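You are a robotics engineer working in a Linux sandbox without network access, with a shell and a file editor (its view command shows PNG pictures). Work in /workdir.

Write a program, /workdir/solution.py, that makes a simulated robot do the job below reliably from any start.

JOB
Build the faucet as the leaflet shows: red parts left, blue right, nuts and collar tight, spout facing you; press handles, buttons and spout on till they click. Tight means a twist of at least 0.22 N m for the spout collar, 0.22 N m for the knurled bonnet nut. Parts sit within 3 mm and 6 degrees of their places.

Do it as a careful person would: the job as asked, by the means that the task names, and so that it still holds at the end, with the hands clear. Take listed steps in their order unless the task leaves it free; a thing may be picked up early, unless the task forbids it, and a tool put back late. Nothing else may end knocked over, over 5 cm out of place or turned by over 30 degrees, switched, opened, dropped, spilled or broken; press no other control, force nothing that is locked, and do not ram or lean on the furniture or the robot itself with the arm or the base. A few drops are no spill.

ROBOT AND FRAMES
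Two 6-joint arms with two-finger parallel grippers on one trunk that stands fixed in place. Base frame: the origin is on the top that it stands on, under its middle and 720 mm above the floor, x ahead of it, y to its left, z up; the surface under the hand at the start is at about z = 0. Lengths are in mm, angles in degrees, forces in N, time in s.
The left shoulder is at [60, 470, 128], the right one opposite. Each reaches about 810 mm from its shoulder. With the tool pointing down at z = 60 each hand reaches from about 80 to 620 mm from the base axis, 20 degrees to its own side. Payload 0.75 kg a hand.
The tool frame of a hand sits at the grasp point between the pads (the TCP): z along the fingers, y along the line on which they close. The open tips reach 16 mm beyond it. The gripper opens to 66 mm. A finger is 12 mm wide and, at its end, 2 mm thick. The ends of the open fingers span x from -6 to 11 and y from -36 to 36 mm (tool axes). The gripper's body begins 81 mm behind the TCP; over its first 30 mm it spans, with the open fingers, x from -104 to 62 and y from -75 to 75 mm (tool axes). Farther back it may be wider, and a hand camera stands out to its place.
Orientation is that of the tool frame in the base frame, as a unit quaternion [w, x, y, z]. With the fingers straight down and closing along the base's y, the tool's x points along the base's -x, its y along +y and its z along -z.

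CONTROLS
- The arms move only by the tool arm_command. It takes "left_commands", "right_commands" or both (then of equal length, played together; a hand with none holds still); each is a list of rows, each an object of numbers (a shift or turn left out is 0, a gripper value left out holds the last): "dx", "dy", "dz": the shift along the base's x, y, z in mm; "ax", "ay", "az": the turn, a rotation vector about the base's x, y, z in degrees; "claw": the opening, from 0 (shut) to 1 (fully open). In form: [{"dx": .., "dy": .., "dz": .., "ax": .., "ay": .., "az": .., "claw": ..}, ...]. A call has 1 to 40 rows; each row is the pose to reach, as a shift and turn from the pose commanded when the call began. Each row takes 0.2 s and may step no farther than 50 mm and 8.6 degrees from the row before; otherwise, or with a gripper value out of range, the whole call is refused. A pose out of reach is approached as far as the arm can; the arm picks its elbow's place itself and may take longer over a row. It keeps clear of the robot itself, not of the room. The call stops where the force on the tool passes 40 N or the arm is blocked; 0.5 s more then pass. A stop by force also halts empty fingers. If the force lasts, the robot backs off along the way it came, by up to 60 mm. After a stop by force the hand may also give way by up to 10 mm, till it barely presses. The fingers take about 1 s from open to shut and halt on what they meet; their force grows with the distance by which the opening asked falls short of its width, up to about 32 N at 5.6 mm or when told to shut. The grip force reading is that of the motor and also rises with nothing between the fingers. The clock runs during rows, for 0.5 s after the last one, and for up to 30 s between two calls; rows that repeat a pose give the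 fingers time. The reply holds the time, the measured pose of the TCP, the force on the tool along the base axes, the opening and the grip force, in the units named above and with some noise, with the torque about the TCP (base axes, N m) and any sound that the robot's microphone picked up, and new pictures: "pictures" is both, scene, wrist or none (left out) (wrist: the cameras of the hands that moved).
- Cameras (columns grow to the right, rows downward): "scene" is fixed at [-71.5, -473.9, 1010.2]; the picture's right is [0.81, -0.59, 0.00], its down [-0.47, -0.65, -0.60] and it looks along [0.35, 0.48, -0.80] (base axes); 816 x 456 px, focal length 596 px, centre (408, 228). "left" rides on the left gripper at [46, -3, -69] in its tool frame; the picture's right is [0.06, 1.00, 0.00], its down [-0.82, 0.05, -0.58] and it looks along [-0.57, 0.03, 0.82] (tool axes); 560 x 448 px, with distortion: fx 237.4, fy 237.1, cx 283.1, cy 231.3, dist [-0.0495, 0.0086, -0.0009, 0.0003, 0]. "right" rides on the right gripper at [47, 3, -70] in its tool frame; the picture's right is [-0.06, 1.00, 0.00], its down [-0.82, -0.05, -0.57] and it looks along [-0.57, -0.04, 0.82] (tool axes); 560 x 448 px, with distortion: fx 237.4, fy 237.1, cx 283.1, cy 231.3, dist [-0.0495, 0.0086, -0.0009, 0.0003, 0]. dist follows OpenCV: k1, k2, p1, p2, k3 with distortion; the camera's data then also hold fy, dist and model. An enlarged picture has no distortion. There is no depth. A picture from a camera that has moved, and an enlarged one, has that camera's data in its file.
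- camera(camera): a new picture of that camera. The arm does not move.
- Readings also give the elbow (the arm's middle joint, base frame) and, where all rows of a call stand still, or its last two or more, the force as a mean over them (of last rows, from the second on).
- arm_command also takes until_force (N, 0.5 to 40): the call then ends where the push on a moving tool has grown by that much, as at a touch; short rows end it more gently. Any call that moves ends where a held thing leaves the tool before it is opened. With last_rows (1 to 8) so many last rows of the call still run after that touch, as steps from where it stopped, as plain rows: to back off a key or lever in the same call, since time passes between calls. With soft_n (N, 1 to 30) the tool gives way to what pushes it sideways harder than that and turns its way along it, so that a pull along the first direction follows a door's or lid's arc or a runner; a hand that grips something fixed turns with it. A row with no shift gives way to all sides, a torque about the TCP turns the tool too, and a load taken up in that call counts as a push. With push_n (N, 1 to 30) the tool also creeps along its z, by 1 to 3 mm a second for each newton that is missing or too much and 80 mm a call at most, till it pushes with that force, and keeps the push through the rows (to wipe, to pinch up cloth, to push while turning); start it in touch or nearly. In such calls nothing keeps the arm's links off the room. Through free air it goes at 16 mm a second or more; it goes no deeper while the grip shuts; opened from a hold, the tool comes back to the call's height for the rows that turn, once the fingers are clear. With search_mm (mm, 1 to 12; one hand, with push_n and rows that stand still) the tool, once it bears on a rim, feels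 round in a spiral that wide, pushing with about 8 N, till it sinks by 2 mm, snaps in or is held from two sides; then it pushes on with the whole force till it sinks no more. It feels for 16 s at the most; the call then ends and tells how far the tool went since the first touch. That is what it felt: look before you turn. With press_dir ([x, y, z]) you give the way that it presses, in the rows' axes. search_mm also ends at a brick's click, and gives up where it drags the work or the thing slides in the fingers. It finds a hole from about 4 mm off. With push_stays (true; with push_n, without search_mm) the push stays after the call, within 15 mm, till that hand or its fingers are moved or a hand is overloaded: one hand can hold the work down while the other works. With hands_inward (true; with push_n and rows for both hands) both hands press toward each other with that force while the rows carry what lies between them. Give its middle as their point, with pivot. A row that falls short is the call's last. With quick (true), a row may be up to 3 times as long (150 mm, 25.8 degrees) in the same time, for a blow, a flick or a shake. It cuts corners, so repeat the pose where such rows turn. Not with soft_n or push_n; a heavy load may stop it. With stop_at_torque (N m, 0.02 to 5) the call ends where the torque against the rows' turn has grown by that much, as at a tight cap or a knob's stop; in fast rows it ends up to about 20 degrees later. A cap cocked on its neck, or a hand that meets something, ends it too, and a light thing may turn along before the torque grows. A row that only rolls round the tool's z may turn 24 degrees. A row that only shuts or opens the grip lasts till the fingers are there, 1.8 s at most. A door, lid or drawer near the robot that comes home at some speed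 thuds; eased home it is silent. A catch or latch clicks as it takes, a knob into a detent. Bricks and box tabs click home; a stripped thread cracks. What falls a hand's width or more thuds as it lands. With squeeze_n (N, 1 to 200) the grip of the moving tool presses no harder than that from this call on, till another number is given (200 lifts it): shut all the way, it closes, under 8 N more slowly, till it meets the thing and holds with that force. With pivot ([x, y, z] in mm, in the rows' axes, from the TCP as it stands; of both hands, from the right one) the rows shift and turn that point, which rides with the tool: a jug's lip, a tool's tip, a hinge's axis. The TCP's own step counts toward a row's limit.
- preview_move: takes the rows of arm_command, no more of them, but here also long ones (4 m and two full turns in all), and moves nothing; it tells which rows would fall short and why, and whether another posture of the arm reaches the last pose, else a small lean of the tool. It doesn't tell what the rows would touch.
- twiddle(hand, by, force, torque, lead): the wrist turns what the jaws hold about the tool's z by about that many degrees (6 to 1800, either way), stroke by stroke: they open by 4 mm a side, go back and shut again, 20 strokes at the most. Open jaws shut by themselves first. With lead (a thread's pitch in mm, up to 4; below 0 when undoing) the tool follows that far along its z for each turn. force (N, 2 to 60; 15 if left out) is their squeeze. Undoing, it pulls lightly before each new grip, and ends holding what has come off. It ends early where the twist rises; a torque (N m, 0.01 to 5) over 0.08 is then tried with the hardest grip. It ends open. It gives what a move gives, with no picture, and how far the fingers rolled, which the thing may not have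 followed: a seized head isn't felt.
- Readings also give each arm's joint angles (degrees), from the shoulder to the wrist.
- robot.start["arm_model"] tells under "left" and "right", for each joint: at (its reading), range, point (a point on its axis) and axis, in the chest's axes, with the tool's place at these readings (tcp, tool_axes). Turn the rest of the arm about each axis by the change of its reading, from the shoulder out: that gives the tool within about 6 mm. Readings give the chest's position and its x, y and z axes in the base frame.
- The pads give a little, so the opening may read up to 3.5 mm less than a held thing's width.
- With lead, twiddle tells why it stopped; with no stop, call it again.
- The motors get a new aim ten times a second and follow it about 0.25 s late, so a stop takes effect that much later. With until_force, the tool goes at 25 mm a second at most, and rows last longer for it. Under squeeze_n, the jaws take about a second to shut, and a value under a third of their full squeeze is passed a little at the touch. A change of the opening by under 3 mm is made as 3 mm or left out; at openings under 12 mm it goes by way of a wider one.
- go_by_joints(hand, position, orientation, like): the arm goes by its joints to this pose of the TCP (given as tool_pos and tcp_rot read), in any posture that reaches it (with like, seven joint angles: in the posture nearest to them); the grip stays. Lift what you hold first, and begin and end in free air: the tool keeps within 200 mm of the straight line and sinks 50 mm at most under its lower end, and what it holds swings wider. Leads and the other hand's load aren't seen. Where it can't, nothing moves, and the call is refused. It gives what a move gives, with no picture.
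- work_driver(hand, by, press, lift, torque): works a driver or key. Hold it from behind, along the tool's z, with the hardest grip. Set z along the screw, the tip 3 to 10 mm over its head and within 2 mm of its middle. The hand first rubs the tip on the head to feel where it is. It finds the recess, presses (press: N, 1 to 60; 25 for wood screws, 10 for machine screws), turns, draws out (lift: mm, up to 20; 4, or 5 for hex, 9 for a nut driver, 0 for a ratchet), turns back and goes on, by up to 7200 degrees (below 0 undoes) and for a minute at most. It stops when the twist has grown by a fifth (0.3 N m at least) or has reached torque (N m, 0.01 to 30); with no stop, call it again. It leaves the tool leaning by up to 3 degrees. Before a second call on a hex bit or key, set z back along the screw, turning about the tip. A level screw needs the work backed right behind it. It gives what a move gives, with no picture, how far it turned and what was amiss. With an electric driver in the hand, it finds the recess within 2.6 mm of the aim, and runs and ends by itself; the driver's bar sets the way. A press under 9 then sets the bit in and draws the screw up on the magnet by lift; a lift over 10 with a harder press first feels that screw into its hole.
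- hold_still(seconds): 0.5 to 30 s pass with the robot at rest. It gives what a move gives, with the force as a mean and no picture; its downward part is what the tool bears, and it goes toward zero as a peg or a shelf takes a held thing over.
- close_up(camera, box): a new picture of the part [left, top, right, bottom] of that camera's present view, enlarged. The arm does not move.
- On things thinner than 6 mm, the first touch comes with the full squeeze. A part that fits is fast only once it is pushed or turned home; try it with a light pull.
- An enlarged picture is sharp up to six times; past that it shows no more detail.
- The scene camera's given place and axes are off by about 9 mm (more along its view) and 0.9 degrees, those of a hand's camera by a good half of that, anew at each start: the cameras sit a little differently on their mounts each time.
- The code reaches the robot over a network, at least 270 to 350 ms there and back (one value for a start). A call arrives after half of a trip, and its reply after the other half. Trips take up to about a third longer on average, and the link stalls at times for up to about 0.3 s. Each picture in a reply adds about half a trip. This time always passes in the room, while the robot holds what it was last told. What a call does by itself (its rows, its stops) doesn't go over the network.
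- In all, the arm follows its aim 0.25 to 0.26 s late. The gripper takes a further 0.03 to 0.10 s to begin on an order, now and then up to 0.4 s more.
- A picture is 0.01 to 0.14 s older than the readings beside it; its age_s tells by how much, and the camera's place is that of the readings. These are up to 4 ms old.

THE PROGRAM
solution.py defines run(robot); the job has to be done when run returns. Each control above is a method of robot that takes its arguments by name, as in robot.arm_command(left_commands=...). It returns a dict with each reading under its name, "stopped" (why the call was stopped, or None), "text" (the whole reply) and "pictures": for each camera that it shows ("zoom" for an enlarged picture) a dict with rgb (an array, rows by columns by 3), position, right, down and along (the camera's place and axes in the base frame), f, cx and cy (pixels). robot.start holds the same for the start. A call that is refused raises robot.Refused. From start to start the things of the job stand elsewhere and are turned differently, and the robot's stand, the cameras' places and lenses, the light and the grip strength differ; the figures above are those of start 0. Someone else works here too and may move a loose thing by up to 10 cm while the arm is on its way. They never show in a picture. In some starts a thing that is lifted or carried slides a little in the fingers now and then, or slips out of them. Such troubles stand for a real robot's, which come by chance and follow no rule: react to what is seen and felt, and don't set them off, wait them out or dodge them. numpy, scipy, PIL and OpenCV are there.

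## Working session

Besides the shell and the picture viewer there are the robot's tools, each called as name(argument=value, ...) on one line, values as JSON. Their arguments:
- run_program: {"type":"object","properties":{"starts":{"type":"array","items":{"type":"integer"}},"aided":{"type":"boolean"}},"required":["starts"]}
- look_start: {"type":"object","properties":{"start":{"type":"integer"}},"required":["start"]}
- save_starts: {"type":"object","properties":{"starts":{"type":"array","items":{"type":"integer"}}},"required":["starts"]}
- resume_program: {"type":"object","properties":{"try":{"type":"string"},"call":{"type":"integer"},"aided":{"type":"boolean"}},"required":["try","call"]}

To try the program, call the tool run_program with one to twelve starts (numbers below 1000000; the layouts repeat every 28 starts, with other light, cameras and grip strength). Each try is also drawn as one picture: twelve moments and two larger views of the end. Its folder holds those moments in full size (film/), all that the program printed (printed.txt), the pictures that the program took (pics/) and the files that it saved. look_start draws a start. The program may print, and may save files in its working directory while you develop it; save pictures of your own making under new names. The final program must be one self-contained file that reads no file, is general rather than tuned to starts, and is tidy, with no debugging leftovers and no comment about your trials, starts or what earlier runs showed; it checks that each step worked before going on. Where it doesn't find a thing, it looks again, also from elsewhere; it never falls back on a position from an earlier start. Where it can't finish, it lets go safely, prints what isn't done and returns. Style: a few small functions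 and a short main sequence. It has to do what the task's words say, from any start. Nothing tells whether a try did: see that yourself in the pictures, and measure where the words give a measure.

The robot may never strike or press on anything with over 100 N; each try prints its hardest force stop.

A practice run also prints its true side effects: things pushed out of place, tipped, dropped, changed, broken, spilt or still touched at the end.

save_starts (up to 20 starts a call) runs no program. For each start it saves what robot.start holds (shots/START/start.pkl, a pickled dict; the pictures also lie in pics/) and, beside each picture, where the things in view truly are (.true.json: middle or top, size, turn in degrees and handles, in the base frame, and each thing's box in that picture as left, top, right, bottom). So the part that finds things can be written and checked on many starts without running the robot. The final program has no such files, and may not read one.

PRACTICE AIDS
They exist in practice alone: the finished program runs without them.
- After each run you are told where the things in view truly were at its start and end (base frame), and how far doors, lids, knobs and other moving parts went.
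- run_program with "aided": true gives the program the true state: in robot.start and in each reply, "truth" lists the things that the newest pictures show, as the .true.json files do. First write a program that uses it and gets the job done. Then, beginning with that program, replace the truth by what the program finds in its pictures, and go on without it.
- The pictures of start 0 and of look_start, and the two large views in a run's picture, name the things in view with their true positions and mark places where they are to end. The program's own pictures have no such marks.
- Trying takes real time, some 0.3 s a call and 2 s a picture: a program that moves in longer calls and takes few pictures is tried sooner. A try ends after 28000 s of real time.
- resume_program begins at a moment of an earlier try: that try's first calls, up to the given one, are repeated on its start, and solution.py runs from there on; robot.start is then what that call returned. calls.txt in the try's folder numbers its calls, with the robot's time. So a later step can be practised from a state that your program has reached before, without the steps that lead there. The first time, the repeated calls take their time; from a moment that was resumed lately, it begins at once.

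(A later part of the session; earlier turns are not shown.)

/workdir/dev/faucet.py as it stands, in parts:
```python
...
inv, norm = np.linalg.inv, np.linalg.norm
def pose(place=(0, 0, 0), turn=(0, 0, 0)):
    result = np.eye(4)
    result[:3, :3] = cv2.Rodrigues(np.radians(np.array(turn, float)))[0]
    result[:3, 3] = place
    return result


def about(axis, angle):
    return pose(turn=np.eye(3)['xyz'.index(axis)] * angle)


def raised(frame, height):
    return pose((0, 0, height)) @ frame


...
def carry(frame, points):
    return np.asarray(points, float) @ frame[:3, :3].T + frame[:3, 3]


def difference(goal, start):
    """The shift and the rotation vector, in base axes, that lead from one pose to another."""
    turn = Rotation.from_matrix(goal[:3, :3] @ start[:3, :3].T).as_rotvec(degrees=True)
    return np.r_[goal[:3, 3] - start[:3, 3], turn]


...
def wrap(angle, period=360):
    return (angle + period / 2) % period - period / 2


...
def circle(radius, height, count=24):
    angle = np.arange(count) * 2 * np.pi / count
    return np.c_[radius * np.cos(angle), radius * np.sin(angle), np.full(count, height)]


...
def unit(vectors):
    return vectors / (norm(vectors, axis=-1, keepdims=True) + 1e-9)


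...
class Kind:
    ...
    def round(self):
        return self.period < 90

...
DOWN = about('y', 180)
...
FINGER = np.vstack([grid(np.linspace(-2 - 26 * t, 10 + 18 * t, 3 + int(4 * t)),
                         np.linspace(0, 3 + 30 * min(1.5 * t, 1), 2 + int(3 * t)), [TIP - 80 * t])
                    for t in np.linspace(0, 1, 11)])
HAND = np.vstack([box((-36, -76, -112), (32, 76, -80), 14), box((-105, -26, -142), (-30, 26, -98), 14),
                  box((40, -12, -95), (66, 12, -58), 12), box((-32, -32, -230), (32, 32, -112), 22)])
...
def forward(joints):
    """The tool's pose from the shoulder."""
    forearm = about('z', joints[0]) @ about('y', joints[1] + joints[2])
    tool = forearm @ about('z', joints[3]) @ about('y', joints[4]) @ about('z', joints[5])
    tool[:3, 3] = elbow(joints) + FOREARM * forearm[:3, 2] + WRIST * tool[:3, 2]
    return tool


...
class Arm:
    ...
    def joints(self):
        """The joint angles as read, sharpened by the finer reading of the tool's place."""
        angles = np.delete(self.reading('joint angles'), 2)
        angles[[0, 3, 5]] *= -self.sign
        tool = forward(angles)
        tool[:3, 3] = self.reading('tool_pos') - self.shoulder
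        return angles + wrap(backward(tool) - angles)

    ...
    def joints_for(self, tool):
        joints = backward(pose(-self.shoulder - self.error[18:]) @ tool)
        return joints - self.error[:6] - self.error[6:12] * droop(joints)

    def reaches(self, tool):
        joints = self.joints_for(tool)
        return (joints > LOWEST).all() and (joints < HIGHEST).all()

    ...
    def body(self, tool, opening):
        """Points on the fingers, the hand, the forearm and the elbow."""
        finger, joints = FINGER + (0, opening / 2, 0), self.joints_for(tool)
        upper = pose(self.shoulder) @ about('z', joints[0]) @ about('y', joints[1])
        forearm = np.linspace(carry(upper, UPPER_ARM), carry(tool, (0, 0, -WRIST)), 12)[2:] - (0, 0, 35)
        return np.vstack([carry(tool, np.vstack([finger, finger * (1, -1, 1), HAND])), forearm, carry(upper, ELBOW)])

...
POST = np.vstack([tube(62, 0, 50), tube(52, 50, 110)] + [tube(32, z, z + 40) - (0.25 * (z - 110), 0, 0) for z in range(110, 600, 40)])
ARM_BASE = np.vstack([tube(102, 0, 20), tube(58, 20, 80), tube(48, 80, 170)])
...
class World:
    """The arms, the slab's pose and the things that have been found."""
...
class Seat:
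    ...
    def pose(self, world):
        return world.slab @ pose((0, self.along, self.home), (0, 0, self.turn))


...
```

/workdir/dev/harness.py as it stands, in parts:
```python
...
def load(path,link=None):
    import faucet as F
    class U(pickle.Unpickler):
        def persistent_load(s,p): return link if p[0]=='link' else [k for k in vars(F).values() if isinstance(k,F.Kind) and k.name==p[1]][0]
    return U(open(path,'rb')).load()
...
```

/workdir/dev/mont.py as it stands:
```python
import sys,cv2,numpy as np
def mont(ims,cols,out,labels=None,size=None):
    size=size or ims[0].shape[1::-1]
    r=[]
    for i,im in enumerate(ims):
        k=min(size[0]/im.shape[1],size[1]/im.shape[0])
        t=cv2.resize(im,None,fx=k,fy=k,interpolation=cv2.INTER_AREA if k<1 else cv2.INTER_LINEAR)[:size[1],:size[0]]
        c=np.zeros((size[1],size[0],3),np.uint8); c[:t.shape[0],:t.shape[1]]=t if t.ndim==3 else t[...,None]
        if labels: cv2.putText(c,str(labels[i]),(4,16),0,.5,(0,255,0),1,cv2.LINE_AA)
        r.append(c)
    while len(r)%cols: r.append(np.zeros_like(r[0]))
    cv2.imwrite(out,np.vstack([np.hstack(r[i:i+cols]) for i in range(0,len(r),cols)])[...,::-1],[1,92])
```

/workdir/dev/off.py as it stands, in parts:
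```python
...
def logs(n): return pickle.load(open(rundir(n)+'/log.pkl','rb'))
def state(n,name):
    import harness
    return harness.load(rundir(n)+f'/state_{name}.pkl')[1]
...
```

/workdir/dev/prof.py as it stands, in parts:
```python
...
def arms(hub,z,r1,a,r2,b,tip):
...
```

View /workdir/out/s.jpg

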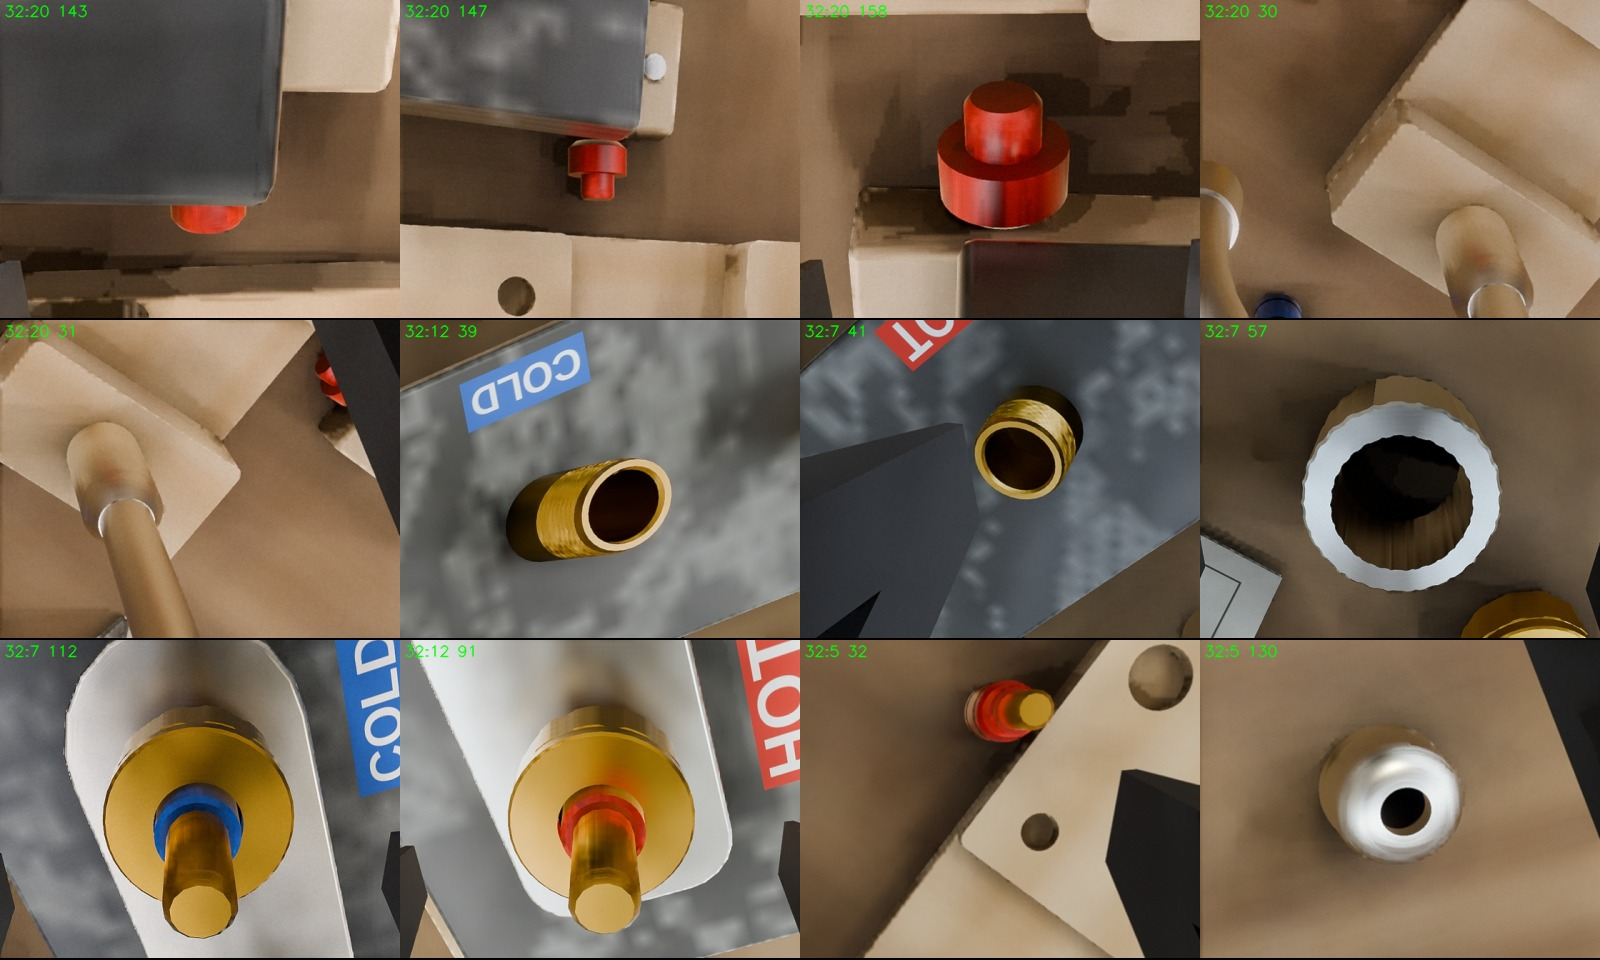

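```bash
cd /workdir; cat > dev/t2.py <<'E'
from off import *
import re,collections
c=collections.Counter(); ex={}
for s in (5,7,12,20):
  for n,name,kw,r in logs(f'32:{s}'):
    for t in r['text'].split('\n'):
        k=re.sub(r'[-\d.]+','#',t)[:260]; c[k]+=1; ex.setdefault(k,[]).append((s,n))
for k,v in c.most_common():
    if v<1000: print(v,k,ex[k][:12])
for n,name,kw,r in logs('32:7'):
    if n in (795,796): print(n,name,r['text'].split('right_elbow')[1][:500].replace('\n',' | '), r.keys())
E
dev/py dev/t2.py | cut -c1-420
```

```text
675 left_mean force: [#, #, #] [(5, 3), (5, 5), (5, 7), (5, 10), (5, 14), (5, 16), (5, 19), (5, 22), (5, 26), (5, 28), (5, 31), (5, 33)]
675 right_mean force: [#, #, #] [(5, 3), (5, 5), (5, 7), (5, 10), (5, 14), (5, 16), (5, 19), (5, 22), (5, 26), (5, 28), (5, 31), (5, 33)]
597 # times; it has an f, cx and cy of its own [(5, 29), (5, 58), (5, 59), (5, 60), (5, 61), (5, 62), (5, 63), (5, 64), (5, 65), (5, 66), (5, 70), (5, 71)]
45 stops so far: #, the hardest at # N [(20, 898), (20, 899), (20, 900), (20, 902), (20, 903), (20, 904), (20, 906), (20, 908), (20, 909), (20, 910), (20, 911), (20, 912)]
17 heard: snap [(5, 635), (5, 666), (5, 720), (5, 746), (5, 801), (7, 664), (7, 701), (7, 778), (12, 699), (12, 730), (12, 851), (12, 879)]
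15 right hand out of reach, approached as far as the arm can: row # (row #: the arm would meet the robot's body; short by # mm and # degrees) [(7, 795), (7, 796), (7, 818), (7, 819), (7, 835), (7, 836), (7, 855), (7, 856), (7, 870), (7, 875), (7, 876), (7, 892)]
8 the left tool went since the first touch: [#, #, #] [(5, 173), (7, 351), (7, 461), (20, 159), (20, 922), (20, 926), (20, 930), (20, 934)]
8 stopped in row # (left hand): the torque grew by the amount asked; the commanded pose is now the measured one [(5, 226), (5, 403), (5, 512), (7, 214), (7, 404), (20, 215), (20, 401), (20, 519)]
7 the right tool went since the first touch: [#, #, #] [(5, 664), (12, 185), (12, 941), (12, 945), (12, 949), (12, 953), (12, 957)]
6 stopped in row # (left hand): the force on the tool passed its limit at # N (the readings are from after the stop); the commanded pose is now the measured one [(20, 898), (20, 902), (20, 941), (20, 945), (20, 949), (20, 953)]
4 stopped in row # (left hand): it sank and bears again, or is held from two sides; the commanded pose is now the measured one [(5, 173), (7, 351), (7, 461), (20, 159)]
4 stopped in row # (right hand): it sank and bears again, or is held from two sides; the commanded pose is now the measured one [(5, 664), (12, 185), (12, 953), (12, 957)]
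4 stopped in row # (right hand): the torque grew by the amount asked; the commanded pose is now the measured one [(7, 517), (12, 242), (12, 442), (12, 560)]
1 heard: pop [(12, 930)]
1 heard: thud [(12, 959)]
1 left hand out of reach, approached as far as the arm can: row # (row #: the arm is stretched; short by # mm and # degrees) [(20, 924)]
1 left hand out of reach, approached as far as the arm can: row #, # (row #: the arm is stretched; short by # mm and # degrees) [(20, 926)]
795 arm_command : [-1.1, -529.0, 422.0] | right hand out of reach, approached as far as the arm can: row 1 (row 1: the arm would meet the robot's body; short by 3.0 mm and 1.0 degrees) | right joints allow a turn about the tool's z of: [0.0, -40.0] | chest position: [-0.0, -0.0, 127.8] | chest axes: [[1.0, 0.0, 0.0], [0.0, 1.0, 0.0], [0.0, 0.0, 1.0]] dict_keys(['stopped', 'text', 'time', 'left_tool_pos', 'left_tcp_ro
796 arm_command : [-1.1, -529.0, 422.0] | right hand out of reach, approached as far as the arm can: row 3 (row 3: the arm would meet the robot's body; short by 5.0 mm and 0.0 degrees) | right joints allow a turn about the tool's z of: [0.0, -40.0] | chest position: [-0.0, -0.0, 127.8] | chest axes: [[1.0, 0.0, 0.0], [0.0, 1.0, 0.0], [0.0, 0.0, 1.0]] dict_keys(['stopped', 'text', 'time', 'left_tool_pos', 'left_tcp_ro
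```

```bash
cd /workdir; cat > dev/t2.py <<'E'
from off import *
D=[]
for run in ['32:5','32:7','32:12','32:20','31:8','31:9']:
  for n,name,kw,r in logs(run):
    for s in('left','right'):
        if s+'_commands' in kw and 'push_n' not in kw:
            D.append((r[s+'_joint angles'][3],norm(r[s+'_force'])))
D=np.array(D)
for a in list(range(20,80,5))+list(range(80,170,20)):
    m=(D[:,0]>=a)&(D[:,0]<a+(5 if a<80 else 20))
    if m.any(): print(a,m.sum(),np.percentile(D[m,1],[50,90,100]))
E
dev/py dev/t2.py
cat > /tmp/body.py <<'E'
def main(R):
    import pickle
    w=World(R); arm=w.arms[1]; out=[]
    start=forward(arm.joints())
    def probe(T):
        tools=[raised(T,200),raised(T,100),T]
        rows=[dict(zip(('dx','dy','dz','ax','ay','az'),map(float,difference(forward(arm.joints_for(t)),start)))) for t in tools]
        r=R.preview_move(right_commands=rows); return r['text']
    k=0
    for lean in (0,-24,24):
      for roll in (0,45,90,135,160):
        res=[]
        for d in (120,135,150,165,180,195,210):
            T=pose(arm.shoulder*(1,1,0),(0,0,40))@pose((d,0,18))@about('y',-lean)@DOWN@about('z',roll)
            t=probe(T)
            if k<3: dbg(t); k+=1
            out.append(('base',T,t)); res.append(f"{d}:"+('B' if 'body' in t else 'x' if 'short' in t else '.')+('' if arm.reaches(T) else '!'))
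        dbg('base lean',lean,'roll',roll,' '.join(res))
    for roll in (0,45,90,135,180,-135,-90,-45):
        res=[]
        for d in (80,95,110,125,140,155,170):
            T=pose((0,0,0),(0,0,-40))@pose((d,0,18))@DOWN@about('z',roll)
            t=probe(T); out.append(('post',T,t)); res.append(f"{d}:"+('B' if 'body' in t else 'x' if 'short' in t else '.')+('' if arm.reaches(T) else '!'))
        dbg('post roll',roll,' '.join(res))
    pickle.dump(out,open('probe.pkl','wb'))
E
dev/mk
```

```text
20 6 [18.25 23.55 26.  ]
25 5 [18.48 21.15 22.42]
30 18 [ 8.35 20.91 24.19]
35 49 [16.77 21.39 24.32]
40 65 [17.66 24.08 26.68]
45 79 [11.69 20.94 25.32]
50 112 [15.29 21.3  23.41]
55 128 [ 8.02 19.57 23.17]
60 194 [ 7.21 17.67 21.57]
65 166 [ 6.2  14.82 19.8 ]
70 376 [ 6.09 13.38 17.85]
75 458 [ 6.21 12.93 17.51]
80 876 [ 5.31 11.12 23.59]
100 950 [ 4.54  8.29 15.61]
120 350 [ 4.72  7.61 25.28]
140 254 [ 5.    7.13 10.45]
```

run_program(starts=[7], aided=true)

```text
start 7: the program ran to its end; ended at 52 s after 161 calls; force stops 0; side effects: none; picture: runs/033_start7/film.png
truly, at the start (base frame, mm): faucet deck plate middle [257.0, 357.0, 6.0], turned 11.0 degrees; red valve cartridge middle [283.0, -397.0, 33.0], turned 177.0 degrees; handle dome middle [422.0, 129.0, 16.0], turned 6.0 degrees; blue valve cartridge middle [229.0, -396.0, 33.0], turned 152.0 degrees; handle dome middle [216.0, 572.0, 16.0], turned -22.0 degrees; spout collar middle [484.0, 322.0, 14.0], turned 85.0 degrees; knurled bonnet nut middle [238.0, 498.0, 10.0], turned -48.0 degrees; cross handle middle [93.0, -260.0, 17.0], turned 36.0 degrees; red index button middle [456.0, -182.0, 9.0], turned 162.0 degrees; knurled bonnet nut middle [510.0, 384.0, 10.0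], turned -83.0 degrees; cross handle middle [434.0, -58.0, 17.0], turned -64.0 degrees; blue index button middle [163.0, -360.0, 9.0], turned -95.0 degrees; gooseneck spout middle [405.0, -266.0, 120.0], turned 0.0 degrees; leaflet middle [624.0, 102.0, 133.0], turned -90.0 degrees; faucet parts block middle [320.0, -210.0, 20.0], turned -90.0 degrees
truly, at the end (base frame, mm): faucet deck plate middle [257.0, 357.0, 6.0], turned 11.0 degrees; red valve cartridge middle [283.0, -397.0, 33.0], turned 177.0 degrees; handle dome middle [422.0, 129.0, 16.0], turned 6.0 degrees; blue valve cartridge middle [229.0, -396.0, 33.0], turned 152.0 degrees; handle dome middle [216.0, 572.0, 16.0], turned -22.0 degrees; spout collar middle [484.0, 322.0, 14.0], turned 85.0 degrees; knurled bonnet nut middle [238.0, 498.0, 10.0], turned -48.0 degrees; cross handle middle [93.0, -260.0, 17.0], turned 36.0 degrees; red index button middle [456.0, -182.0, 9.0], turned 162.0 degrees; knurled bonnet nut middle [510.0, 384.0, 10.0], turned -83.0 degrees; cross handle middle [434.0, -58.0, 17.0], turned -64.0 degrees; blue index button middle [163.0, -360.0, 9.0], turned -95.0 degrees; gooseneck spout middle [405.0, -266.0, 120.0], turned 0.0 degrees; leaflet middle [624.0, 102.0, 133.0], turned -90.0 degrees; faucet parts block middle [320.0, -210.0, 20.0], turned -90.0 degrees
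```

```bash
cd /workdir; cut -c1-330 runs/033_start7/dbg.txt
```

```text
[1 0s] right hand would fall short: row 3 (row 3: the arm would meet the robot's body; short by 80.0 mm and 0.0 degrees; no clear posture reaches the last pose from here; it does with the tool turned by [-19.0, 23.0, 0.0] degrees about the base axes)
[2 0s] right hand would fall short: row 3 (row 3: the arm would meet the robot's body; short by 17.0 mm and 0.0 degrees; no clear posture reaches the last pose from here; it does with the tool turned by [-15.0, 1.0, 0.0] degrees about the base axes)
[3 0s] every row is in reach
[7 0s] base lean 0 roll 0 120:B 135:B 150:. 165:. 180:. 195:. 210:.
[14 0s] base lean 0 roll 45 120:B 135:B 150:B 165:B 180:. 195:. 210:.
[21 0s] base lean 0 roll 90 120:B 135:B 150:B 165:B 180:. 195:. 210:.
[28 0s] base lean 0 roll 135 120:B 135:B 150:B 165:B 180:. 195:. 210:.
[35 0s] base lean 0 roll 160 120:B 135:B 150:. 165:. 180:. 195:. 210:.
[42 0s] base lean -24 roll 0 120:B 135:. 150:. 165:. 180:. 195:. 210:.
[49 0s] base lean -24 roll 45 120:B 135:B 150:B 165:. 180:. 195:. 210:.
[56 0s] base lean -24 roll 90 120:B 135:B 150:B 165:. 180:. 195:. 210:.
[63 0s] base lean -24 roll 135 120:B 135:B 150:. 165:. 180:. 195:. 210:.
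[70 0s] base lean -24 roll 160 120:B 135:. 150:. 165:. 180:. 195:. 210:.
[77 0s] base lean 24 roll 0 120:B! 135:B! 150:B! 165:B 180:B 195:B 210:.
[84 0s] base lean 24 roll 45 120:B! 135:B! 150:B! 165:B 180:B 195:B 210:.
[91 0s] base lean 24 roll 90 120:B! 135:B! 150:B! 165:B 180:B 195:B 210:B
[98 0s] base lean 24 roll 135 120:B! 135:B! 150:B! 165:B 180:B 195:B 210:B
[105 0s] base lean 24 roll 160 120:B! 135:B! 150:B! 165:B 180:B 195:B 210:B
[112 0s] post roll 0 80:B 95:. 110:. 125:. 140:. 155:. 170:.
[119 0s] post roll 45 80:B! 95:B! 110:.! 125:.! 140:. 155:. 170:.
[126 0s] post roll 90 80:x 95:x 110:x 125:x 140:x 155:x 170:x
[133 0s] post roll 135 80:x 95:x 110:x 125:x 140:x 155:x 170:x
[140 0s] post roll 180 80:B 95:B 110:B 125:. 140:. 155:. 170:.
[147 0s] post roll -135 80:B 95:B 110:. 125:. 140:. 155:. 170:.
[154 0s] post roll -90 80:B 95:B 110:. 125:. 140:. 155:. 170:.
[161 0s] post roll -45 80:B 95:. 110:. 125:. 140:. 155:. 170:.
[161 0s] real 22.99641180038452
```

```bash
cd /workdir; cat > dev/t2.py <<'E'
from off import *
w=state('32:7','surveyed'); arm=w.arms[1]; arm.error*=0
P=pickle.load(open('runs/033_start7/probe.pkl','rb'))
base=cKDTree(ARM_BASE+arm.shoulder*(1,1,0)); post=cKDTree(POST)
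for which in ('base','post'):
    rows=[]
    for wh,T,t in P:
        if wh!=which or ('short' in t and 'body' not in t) or not arm.reaches(T): continue
        pts=arm.body(T,66); n=2*len(FINGER); tree=base if wh=='base' else post
        g=tree.query(pts[:n+len(HAND)])[0]
        ax=norm(pts[:n+len(HAND),:2]-(arm.shoulder[:2] if wh=='base' else 0),axis=1)
        rows.append((g[n:].min(),g[:n].min(),ax.min(),'B' if 'body' in t else '.',arm.joints_for(T)[2],norm(carry(T,(0,0,-110))[:2]-arm.shoulder[:2])))
    print(which); print(' '.join(f'{r[0]:.0f}{r[3]}' for r in sorted(rows)))
    print(' '.join(f'{r[5]:.0f}{r[3]}' for r in sorted(rows,key=lambda r:r[5])))
E
dev/py dev/t2.py
```

```text
base
1B 1B 1B 2B 2B 2B 3B 3B 4B 4. 5B 5B 7B 7B 8B 11. 11B 12B 12B 13B 14B 15B 16B 19B 23B 24B 24B 26. 26B 26B 26B 26. 29B 29B 30. 31B 34. 35B 36B 37B 37B 38B 38B 40B 40. 41B 41. 41. 44. 45. 50. 50. 50B 51B 53. 55B 55. 56. 58. 59. 62. 64. 64. 65B 66. 67. 69B 70. 73. 74. 78. 78. 80. 80. 80. 84. 87. 89. 92. 95. 95. 96. 102. 104. 106. 109. 109. 112. 122. 123.
120B 120B 120B 120B 120B 120B 120B 120B 120B 120B 135B 135B 135B 135B 135B 135B 135B 135B 135B 135B 150. 150B 150B 150B 150. 150B 150B 150B 150B 150B 165B 165B 165B 165B 165B 165. 165B 165B 165B 165. 165. 165. 165B 165B 165B 180. 180B 180B 180B 180. 180. 180. 180. 180. 180. 195. 195B 195B 195. 195. 195. 195. 195. 195. 195. 210. 210. 210. 210. 210. 210. 210. 210. 210. 210. 225. 225. 225. 225. 225. 240. 240. 240. 240. 240. 255. 255. 255. 255. 255.
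post
1B 1B 1B 1B 1B 1. 1B 1B 1B 2. 2B 2. 2. 2. 2. 3. 3. 3. 4. 6. 6. 8. 13. 14. 15. 19. 19. 22. 27. 29. 33. 33. 37. 42. 43. 47. 47. 50.
367. 367. 367. 367. 367. 367. 375. 375. 375. 375. 375. 375. 383. 383. 383. 383. 383. 383. 391. 391. 391. 391. 391. 400. 400B 400. 400. 400. 409. 409B 409B 409B 409. 419B 419B 419B 419B 419B
```

```bash
cd /workdir; cat >> dev/t2.py <<'E'
    print(' '.join(f'{r[4]:.0f}{r[3]}' for r in sorted(rows,key=lambda r:r[4])))
E
dev/py dev/t2.py | sed -n 4p; dev/py - <<'E'
E
cat > dev/t2.py <<'E'
from off import *
L=pickle.load(open('out/layouts.pkl','rb'))
for s,(c,T) in sorted(L.items()):
    for n,p in T:
        d=min(norm(p[:2,3]-(60,y)) for y in(470,-470))
        if d<200: print(s,n,p[:2,3],'%.0f'%d)
E
dev/py dev/t2.py
```

```text
132. 132. 132. 132. 132. 135. 135. 135. 135. 135. 138. 138. 138. 138. 138. 141. 141. 141. 141. 141. 144. 144B 144B 144. 144. 147. 147. 147. 147. 147. 147. 147B 147B 147B 147. 150. 150. 150. 150. 150. 150B 150B 150B 150B 150B 153. 153. 153. 153. 153. 155. 155B 155B 155B 155. 158. 158B 158B 158B 158. 160B 160B 160B 160B 160B 163B 163B 163B 163B 163B 163. 163. 163B 163B 163B 166B 166B 166B 166B 166B 168B 168B 168B 168B 168B 170B 170B 170B 170B 170B
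0 dome [ 42. 336.] 135
0 red button [ 215. -369.] 185
1 blue cartridge [ 188. -376.] 159
1 blue button [ 166. -591.] 161
2 handle [  39. -290.] 181
3 blue cartridge [ 191. -542.] 149
4 red cartridge [ 168. -352.] 160
4 handle [ 127. -635.] 178
5 nut [225. 470.] 165
6 nut [220. 464.] 160
6 handle [ 196. -357.] 177
7 blue cartridge [ 229. -396.] 184
7 dome [216. 572.] 186
7 nut [238. 498.] 180
7 blue button [ 163. -360.] 151
8 nut [146. 303.] 188
8 red button [ 177. -407.] 133
9 nut [210. 444.] 152
10 nut [190. 430.] 136
10 blue button [ 149. -343.] 155
11 dome [105. 280.] 195
11 handle [ 170. -636.] 199
11 handle [  76. -284.] 187
12 red cartridge [ 220. -464.] 160
12 handle [ 113. -309.] 169
13 red cartridge [ 188. -331.] 189
13 blue cartridge [ 232. -438.] 175
13 blue button [ 210. -578.] 185
14 dome [ 34. 298.] 174
14 nut [206. 378.] 173
15 red cartridge [ 143. -348.] 148
16 red cartridge [ 181. -495.] 124
17 red cartridge [ 144. -568.] 129
18 blue cartridge [ 192. -379.] 160
18 blue button [ 147. -568.] 131
19 red cartridge [ 257. -504.] 200
19 red button [ 145. -306.] 185
19 nut [244. 442.] 186
20 nut [215. 486.] 156
21 nut [116. 348.] 134
21 nut [221. 410.] 172
21 handle [ 238. -515.] 184
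22 red cartridge [ 169. -549.] 135
23 nut [213. 475.] 153
24 dome [114. 301.] 177
24 blue cartridge [ 181. -519.] 131
24 handle [ 124. -324.] 159
26 handle [ 248. -490.] 189
27 handle [ 129. -631.] 175
```

```bash
cd /workdir; cat > /tmp/body.py <<'E'
def main(R):
    import pickle
    w=World(R); out=[]; rng=np.random.default_rng(1)
    while len(out)<1500:
        arm=w.arms[len(out)%2]
        start=forward(arm.joints())
        d=rng.uniform(110,215)
        lean=rng.choice([0,0,12,-12,24,-24,34,-34])
        T=pose(arm.shoulder*(1,1,0),(0,0,rng.uniform(-100,100)))@pose((d,0,rng.choice([18,21,24,38,60])))@about('z',rng.uniform(-180,180))@about('y',lean)@DOWN
        if not(arm.reaches(T) and arm.reaches(raised(T,200))): continue
        js=list(np.linspace(arm.joints(),arm.joints_for(raised(T,200)),7)[1:])+[arm.joints_for(raised(T,h)) for h in(100,0)]
        rows=[dict(zip(('dx','dy','dz','ax','ay','az'),map(float,difference(forward(j),start)))) for j in js]
        try: t=R.preview_move(**{arm.side+'_commands':rows})['text']
        except R.Refused as e: dbg('refused',e); continue
        out.append((arm.side,T,t))
    pickle.dump(out,open('probe.pkl','wb'))
E
dev/mk
```

```text
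(no output)
```

run_program(starts=[7], aided=true)

```text
start 7: the program ran to its end; ended at 492 s after 1500 calls; force stops 0; side effects: none; picture: runs/034_start7/film.png
truly, at the start (base frame, mm): faucet deck plate middle [257.0, 357.0, 6.0], turned 11.0 degrees; red valve cartridge middle [283.0, -397.0, 33.0], turned 177.0 degrees; handle dome middle [422.0, 129.0, 16.0], turned 6.0 degrees; blue valve cartridge middle [229.0, -396.0, 33.0], turned 152.0 degrees; handle dome middle [216.0, 572.0, 16.0], turned -22.0 degrees; spout collar middle [484.0, 322.0, 14.0], turned 85.0 degrees; knurled bonnet nut middle [238.0, 498.0, 10.0], turned -48.0 degrees; cross handle middle [93.0, -260.0, 17.0], turned 36.0 degrees; red index button middle [456.0, -182.0, 9.0], turned 162.0 degrees; knurled bonnet nut middle [510.0, 384.0, 10.0], turned -83.0 degrees; cross handle middle [434.0, -58.0, 17.0], turned -64.0 degrees; blue index button middle [163.0, -360.0, 9.0], turned -95.0 degrees; gooseneck spout middle [405.0, -266.0, 120.0], turned 0.0 degrees; leaflet middle [624.0, 102.0, 133.0], turned -90.0 degrees; faucet parts block middle [320.0, -210.0, 20.0], turned -90.0 degrees
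truly, at the end (base frame, mm): faucet deck plate middle [257.0, 357.0, 6.0], turned 11.0 degrees; red valve cartridge middle [283.0, -397.0, 33.0], turned 177.0 degrees; handle dome middle [422.0, 129.0, 16.0], turned 6.0 degrees; blue valve cartridge middle [229.0, -396.0, 33.0], turned 152.0 degrees; handle dome middle [216.0, 572.0, 16.0], turned -22.0 degrees; spout collar middle [484.0, 322.0, 14.0], turned 85.0 degrees; knurled bonnet nut middle [238.0, 498.0, 10.0], turned -48.0 degrees; cross handle middle [93.0, -260.0, 17.0], turned 36.0 degrees; red index button middle [456.0, -182.0, 9.0], turned 162.0 degrees; knurled bonnet nut middle [510.0, 384.0, 10.0], turned -83.0 degrees; cross handle middle [434.0, -58.0, 17.0], turned -64.0 degrees; blue index button middle [163.0, -360.0, 9.0], turned -95.0 degrees; gooseneck spout middle [405.0, -266.0, 120.0], turned 0.0 degrees; leaflet middle [624.0, 102.0, 133.0], turned -90.0 degrees; faucet parts block middle [320.0, -210.0, 20.0], turned -90.0 degrees
```

```bash
cd /workdir; cat > dev/t2.py <<'E'
from off import *
from scipy.optimize import minimize
P=pickle.load(open('runs/034_start7/probe.pkl','rb'))
P=[p for p in P if 'body' in p[2] or 'short' not in p[2]]
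T=np.array([pose((-60,-470 if s=='left' else 470,0))@t for s,t,_ in P]); y=np.array(['body' in p[2] for p in P]); print(len(y),y.mean())
def pts(c): return T[:,:3,:3]@np.array(c,float)+T[:,:3,3]
def rate(m): 
    o=np.argsort(m); ys=y[o]; err=np.cumsum(~ys)+(ys.sum()-np.cumsum(ys)); i=err.argmin(); last=m[y].max()
    return 'thr %.0f err %d; safe thr %.0f loses %d of %d'%(m[o][i],err[i],last,((m<last)&~y).sum(),(~y).sum())
for zz in(-80,-100,-120,-140,-170,-200):
    print(zz,rate(norm(pts((0,0,zz))[:,:2],axis=1)))
def margin(p):
    # two side spheres, one back sphere; base: capsule up to height p[0]
    out=[]
    for c,r in (((p[1],p[2],p[3]),p[4]),((p[1],-p[2],p[3]),p[4]),((p[5],0,p[6]),p[7]),((p[8],0,p[9]),p[10])):
        q=pts(c); out.append(np.hypot(norm(q[:,:2],axis=1),np.maximum(q[:,2]-p[0],0))-r)
    return np.min(out,0)
def loss(p): return np.logaddexp(0,margin(p)*np.where(y,1,-1)/2).mean()
best=None
for k in range(4):
    r=minimize(loss,np.array([170,0,50,-100,110,0,-170,120,-70,-120,90.])+np.random.randn(11)*8,method='Powell')
    print(r.fun,r.x,rate(margin(r.x)))
E
dev/py dev/t2.py
```

```text
1346 0.5274888558692422
-80 thr 172 err 148; safe thr 190 loses 268 of 636
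-100 thr 176 err 165; safe thr 196 loses 333 of 636
-120 thr 172 err 191; safe thr 205 loses 402 of 636
-140 thr 176 err 221; safe thr 216 loses 476 of 636
-170 thr 175 err 251; safe thr 233 loses 511 of 636
-200 thr 175 err 274; safe thr 249 loses 531 of 636
0.26564380020828304 [ 384.57   -0.19   41.85  -58.87  137.47   -3.66 -152.27  138.61   -5.75   18.59  136.55] thr -0 err 99; safe thr 20 loses 251 of 636
0.2797019074765665 [ 273.73    0.44   36.68  -47.64  141.34   -5.02 -143.42  142.45  -25.68  192.28   59.8 ] thr 3 err 102; safe thr 18 loses 228 of 636
0.2639975965574261 [ 264.72   -0.27   38.68  -58.17  139.67   -6.03 -150.9   140.59   -6.1     9.49  140.36] thr 2 err 99; safe thr 18 loses 222 of 636
0.2391247733492356 [ 210.83    1.59   35.98  -43.17  141.7   -38.23 -168.23   99.71  -47.63 -603.04  391.04] thr 1 err 94; safe thr 17 loses 200 of 636
```

```bash
cd /workdir; cat > dev/t3.py <<'E'
from off import *
from scipy.optimize import minimize
P=pickle.load(open('runs/034_start7/probe.pkl','rb'))
P=[p for p in P if 'body' in p[2] or 'short' not in p[2]]
T=np.array([pose((-60,-470 if s=='left' else 470,0))@t for s,t,_ in P]); y=np.array(['body' in p[2] for p in P])
side=np.array([p[0]=='left' for p in P])
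def pts(c): return T[:,:3,:3]@np.array(c,float)+T[:,:3,3]
im=np.full((900,1500,3),255,np.uint8)
def margin(p):
    out=[]
    for c,r in (((p[1],p[2],p[3]),p[4]),((p[1],-p[2],p[3]),p[4]),((p[5],0,p[6]),p[7]),((p[8],0,p[9]),p[10])):
        q=pts(c); out.append(np.hypot(norm(q[:,:2],axis=1),np.maximum(q[:,2]-p[0],0))-r)
    return np.min(out,0)
m=margin([264.72,-0.27,38.68,-58.17,139.67,-6.03,-150.9,140.59,-6.1,9.49,140.36])
b=np.degrees(np.arctan2(T[:,1,3],T[:,0,3]))
roll=wrap(np.degrees(np.arctan2(T[:,1,0],T[:,0,0]))-b)
for k,(x,lo,hi) in enumerate(((b,-110,110),(roll,-180,180),(T[:,2,3]+np.random.rand(len(y))*2,10,70),((T[:,:2,2]*unit(T[:,:2,3])).sum(1),-.7,.7))):
    for xi,mi,yi in zip(x,m,y):
        if abs(mi)<44: cv2.circle(im,(int(750*(k%2)+(xi-lo)/(hi-lo)*730),int(450*(k//2)+225-mi*5)),3,(0,0,255) if yi else (0,160,0),-1)
cv2.imwrite('out/s.jpg',im)
E
dev/py dev/t3.py
```

```text
(no output)
```

View /workdir/out/s.jpg

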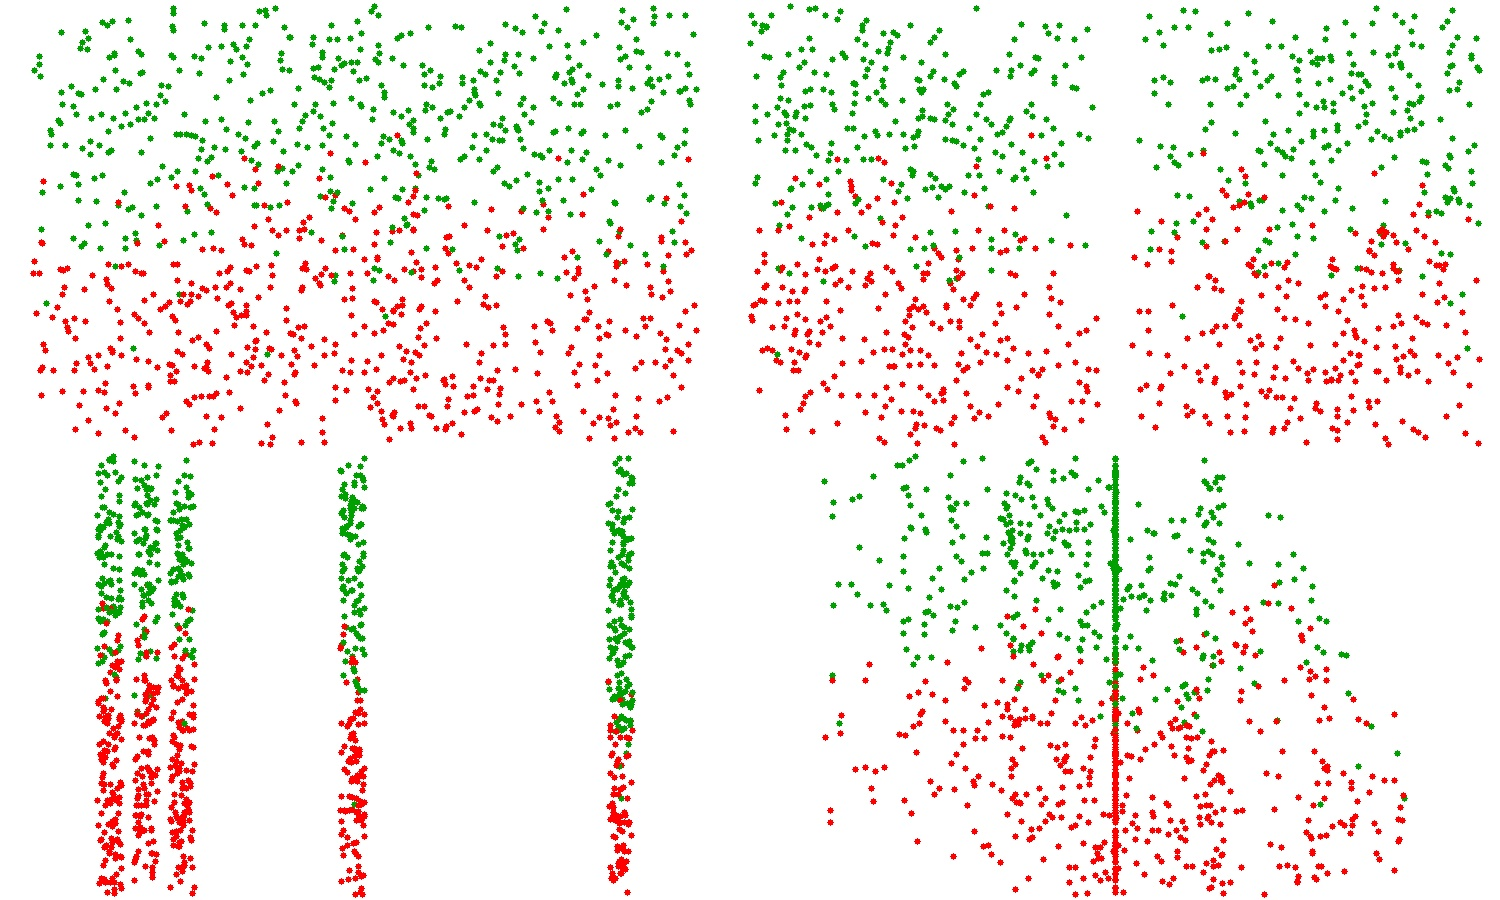

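```bash
cd /workdir; cat > dev/t2.py <<'E'
from off import *
from scipy.optimize import minimize
P=pickle.load(open('runs/034_start7/probe.pkl','rb'))
P=[p for p in P if 'body' in p[2] or 'short' not in p[2]]
T=np.array([pose((-60,-470 if s=='left' else 470,0))@t for s,t,_ in P]); y=np.array(['body' in p[2] for p in P]); print(len(y),y.mean())
def pts(c): return T[:,:3,:3]@np.array(c,float)+T[:,:3,3]
def rate(m): 
    o=np.argsort(m); ys=y[o]; err=np.cumsum(~ys)+(ys.sum()-np.cumsum(ys)); i=err.argmin(); last=m[y].max()
    return 'thr %.0f err %d; safe thr %.0f loses %d of %d'%(m[o][i],err[i],last,((m<last)&~y).sum(),(~y).sum())
def margin(p,K):
    out=[]
    for k in range(K):
        x,yy,z,r=p[1+4*k:5+4*k]
        for c in((x,yy,z),(x,-yy,z)):
            q=pts(c); out.append(np.hypot(norm(q[:,:2],axis=1),np.maximum(q[:,2]-p[0],0))-r)
    return np.min(out,0)
rng=np.random.default_rng(0)
for K in(1,2,3):
  def loss(p): return np.logaddexp(0,margin(p,K)*np.where(y,1,-1)/1.5).mean()
  for k in range(4):
    r=minimize(loss,np.r_[rng.uniform(20,120),np.array([0,45,-80,150,0,10,0,125,40,0,-80,130.])[:4*K]+rng.normal(size=4*K)*8],method='BFGS')
    print(K,'%.3f'%r.fun,r.x.round(),rate(margin(r.x,K)))
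E
dev/py dev/t2.py
```

```text
1346 0.5274888558692422
1 0.229 [ 20.  -2.  24. -66. 172.] thr -2 err 86; safe thr 12 loses 171 of 636
1 0.229 [ 20.  -2.  24. -66. 172.] thr -2 err 86; safe thr 12 loses 171 of 636
1 0.229 [ 20.  -2.  24. -66. 172.] thr -2 err 86; safe thr 12 loses 171 of 636
1 0.229 [ 20.  -2.  24. -66. 172.] thr -2 err 86; safe thr 12 loses 171 of 636
2 0.123 [  24.   -4.   27. -105.  178.    2.   35.  -26.  143.] thr 1 err 54; safe thr 11 loses 131 of 636
2 0.123 [  26.   -4.   27. -105.  177.    1.   35.  -27.  143.] thr 1 err 54; safe thr 11 loses 127 of 636
2 0.123 [  26.   -4.   27. -105.  177.    1.   35.  -27.  143.] thr 1 err 54; safe thr 11 loses 128 of 636
2 0.123 [  26.   -4.   27. -105.  176.    2.   35.  -27.  143.] thr 1 err 54; safe thr 11 loses 127 of 636
3 0.123 [  27.   -4.   27. -105.  176.    1.   35.  -27.  143.    7.    7.  -81.  103.] thr 1 err 54; safe thr 11 loses 127 of 636
3 0.114 [  26.   -5.   30. -102.  173.    1.  -36.  -27.  143.   52.   23. -115.  131.] thr -0 err 50; safe thr 13 loses 157 of 636
3 0.113 [  25.   -5.   29. -100.  173.    1.   35.  -27.  143.   57.  -19. -130.  133.] thr -0 err 52; safe thr 12 loses 141 of 636
3 0.123 [  26.   -4.   27. -104.  176.    1.   35.  -26.  143.  -72.   31.  -90.    2.] thr 1 err 55; safe thr 11 loses 128 of 636
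```

```bash
cd /workdir; cat > dev/t3.py <<'E'
from off import *
P=pickle.load(open('runs/034_start7/probe.pkl','rb'))
P=[p for p in P if 'body' in p[2] or 'short' not in p[2]]
T=np.array([pose((-60,-470 if s=='left' else 470,0))@t for s,t,_ in P]); y=np.array(['body' in p[2] for p in P]); print(len(y),y.mean())
def rate(m): 
    o=np.argsort(m); ys=y[o]; err=np.cumsum(~ys)+(ys.sum()-np.cumsum(ys)); i=err.argmin(); last=m[y].max()
    return 'thr %.0f err %d; safe thr %.0f loses %d of %d'%(m[o][i],err[i],last,((m<last)&~y).sum(),(~y).sum())
f=FINGER+(0,33,0)
for name,c in (('all',np.vstack([f,f*(1,-1,1),HAND])),('fingers',np.vstack([f,f*(1,-1,1)])),('corners',np.array([(0,27,-105),(0,-27,-105),(0,35,-27),(0,-35,-27)])),('ax',np.array([(0,30,-66),(0,-30,-66)]))):
    Q=c@T[:,:3,:3].transpose(0,2,1)+T[:,None,:3,3]
    for z0 in(0,20,40,60,80,100):
        print(name,z0,rate(np.hypot(norm(Q[...,:2],axis=2),np.maximum(Q[...,2]-z0,0)).min(1)))
E
dev/py dev/t3.py
```

```text
1346 0.5274888558692422
all 0 thr 123 err 79; safe thr 138 loses 175 of 636
all 20 thr 115 err 70; safe thr 127 loses 146 of 636
all 40 thr 108 err 87; safe thr 120 loses 154 of 636
all 60 thr 102 err 108; safe thr 118 loses 199 of 636
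all 80 thr 95 err 122; safe thr 117 loses 250 of 636
all 100 thr 98 err 141; safe thr 115 loses 264 of 636
fingers 0 thr 130 err 106; safe thr 162 loses 470 of 636
fingers 20 thr 121 err 91; safe thr 154 loses 457 of 636
fingers 40 thr 115 err 91; safe thr 149 loses 451 of 636
fingers 60 thr 110 err 99; safe thr 146 loses 452 of 636
fingers 80 thr 111 err 112; safe thr 145 loses 460 of 636
fingers 100 thr 111 err 118; safe thr 145 loses 470 of 636
corners 0 thr 155 err 115; safe thr 192 loses 498 of 636
corners 20 thr 146 err 112; safe thr 183 loses 470 of 636
corners 40 thr 141 err 113; safe thr 173 loses 384 of 636
corners 60 thr 139 err 111; safe thr 166 loses 313 of 636
corners 80 thr 142 err 103; safe thr 160 loses 227 of 636
corners 100 thr 141 err 101; safe thr 158 loses 200 of 636
ax 0 thr 177 err 95; safe thr 191 loses 202 of 636
ax 20 thr 165 err 85; safe thr 182 loses 200 of 636
ax 40 thr 158 err 81; safe thr 175 loses 218 of 636
ax 60 thr 154 err 94; safe thr 173 loses 251 of 636
ax 80 thr 149 err 114; safe thr 172 loses 290 of 636
ax 100 thr 152 err 122; safe thr 172 loses 304 of 636
```

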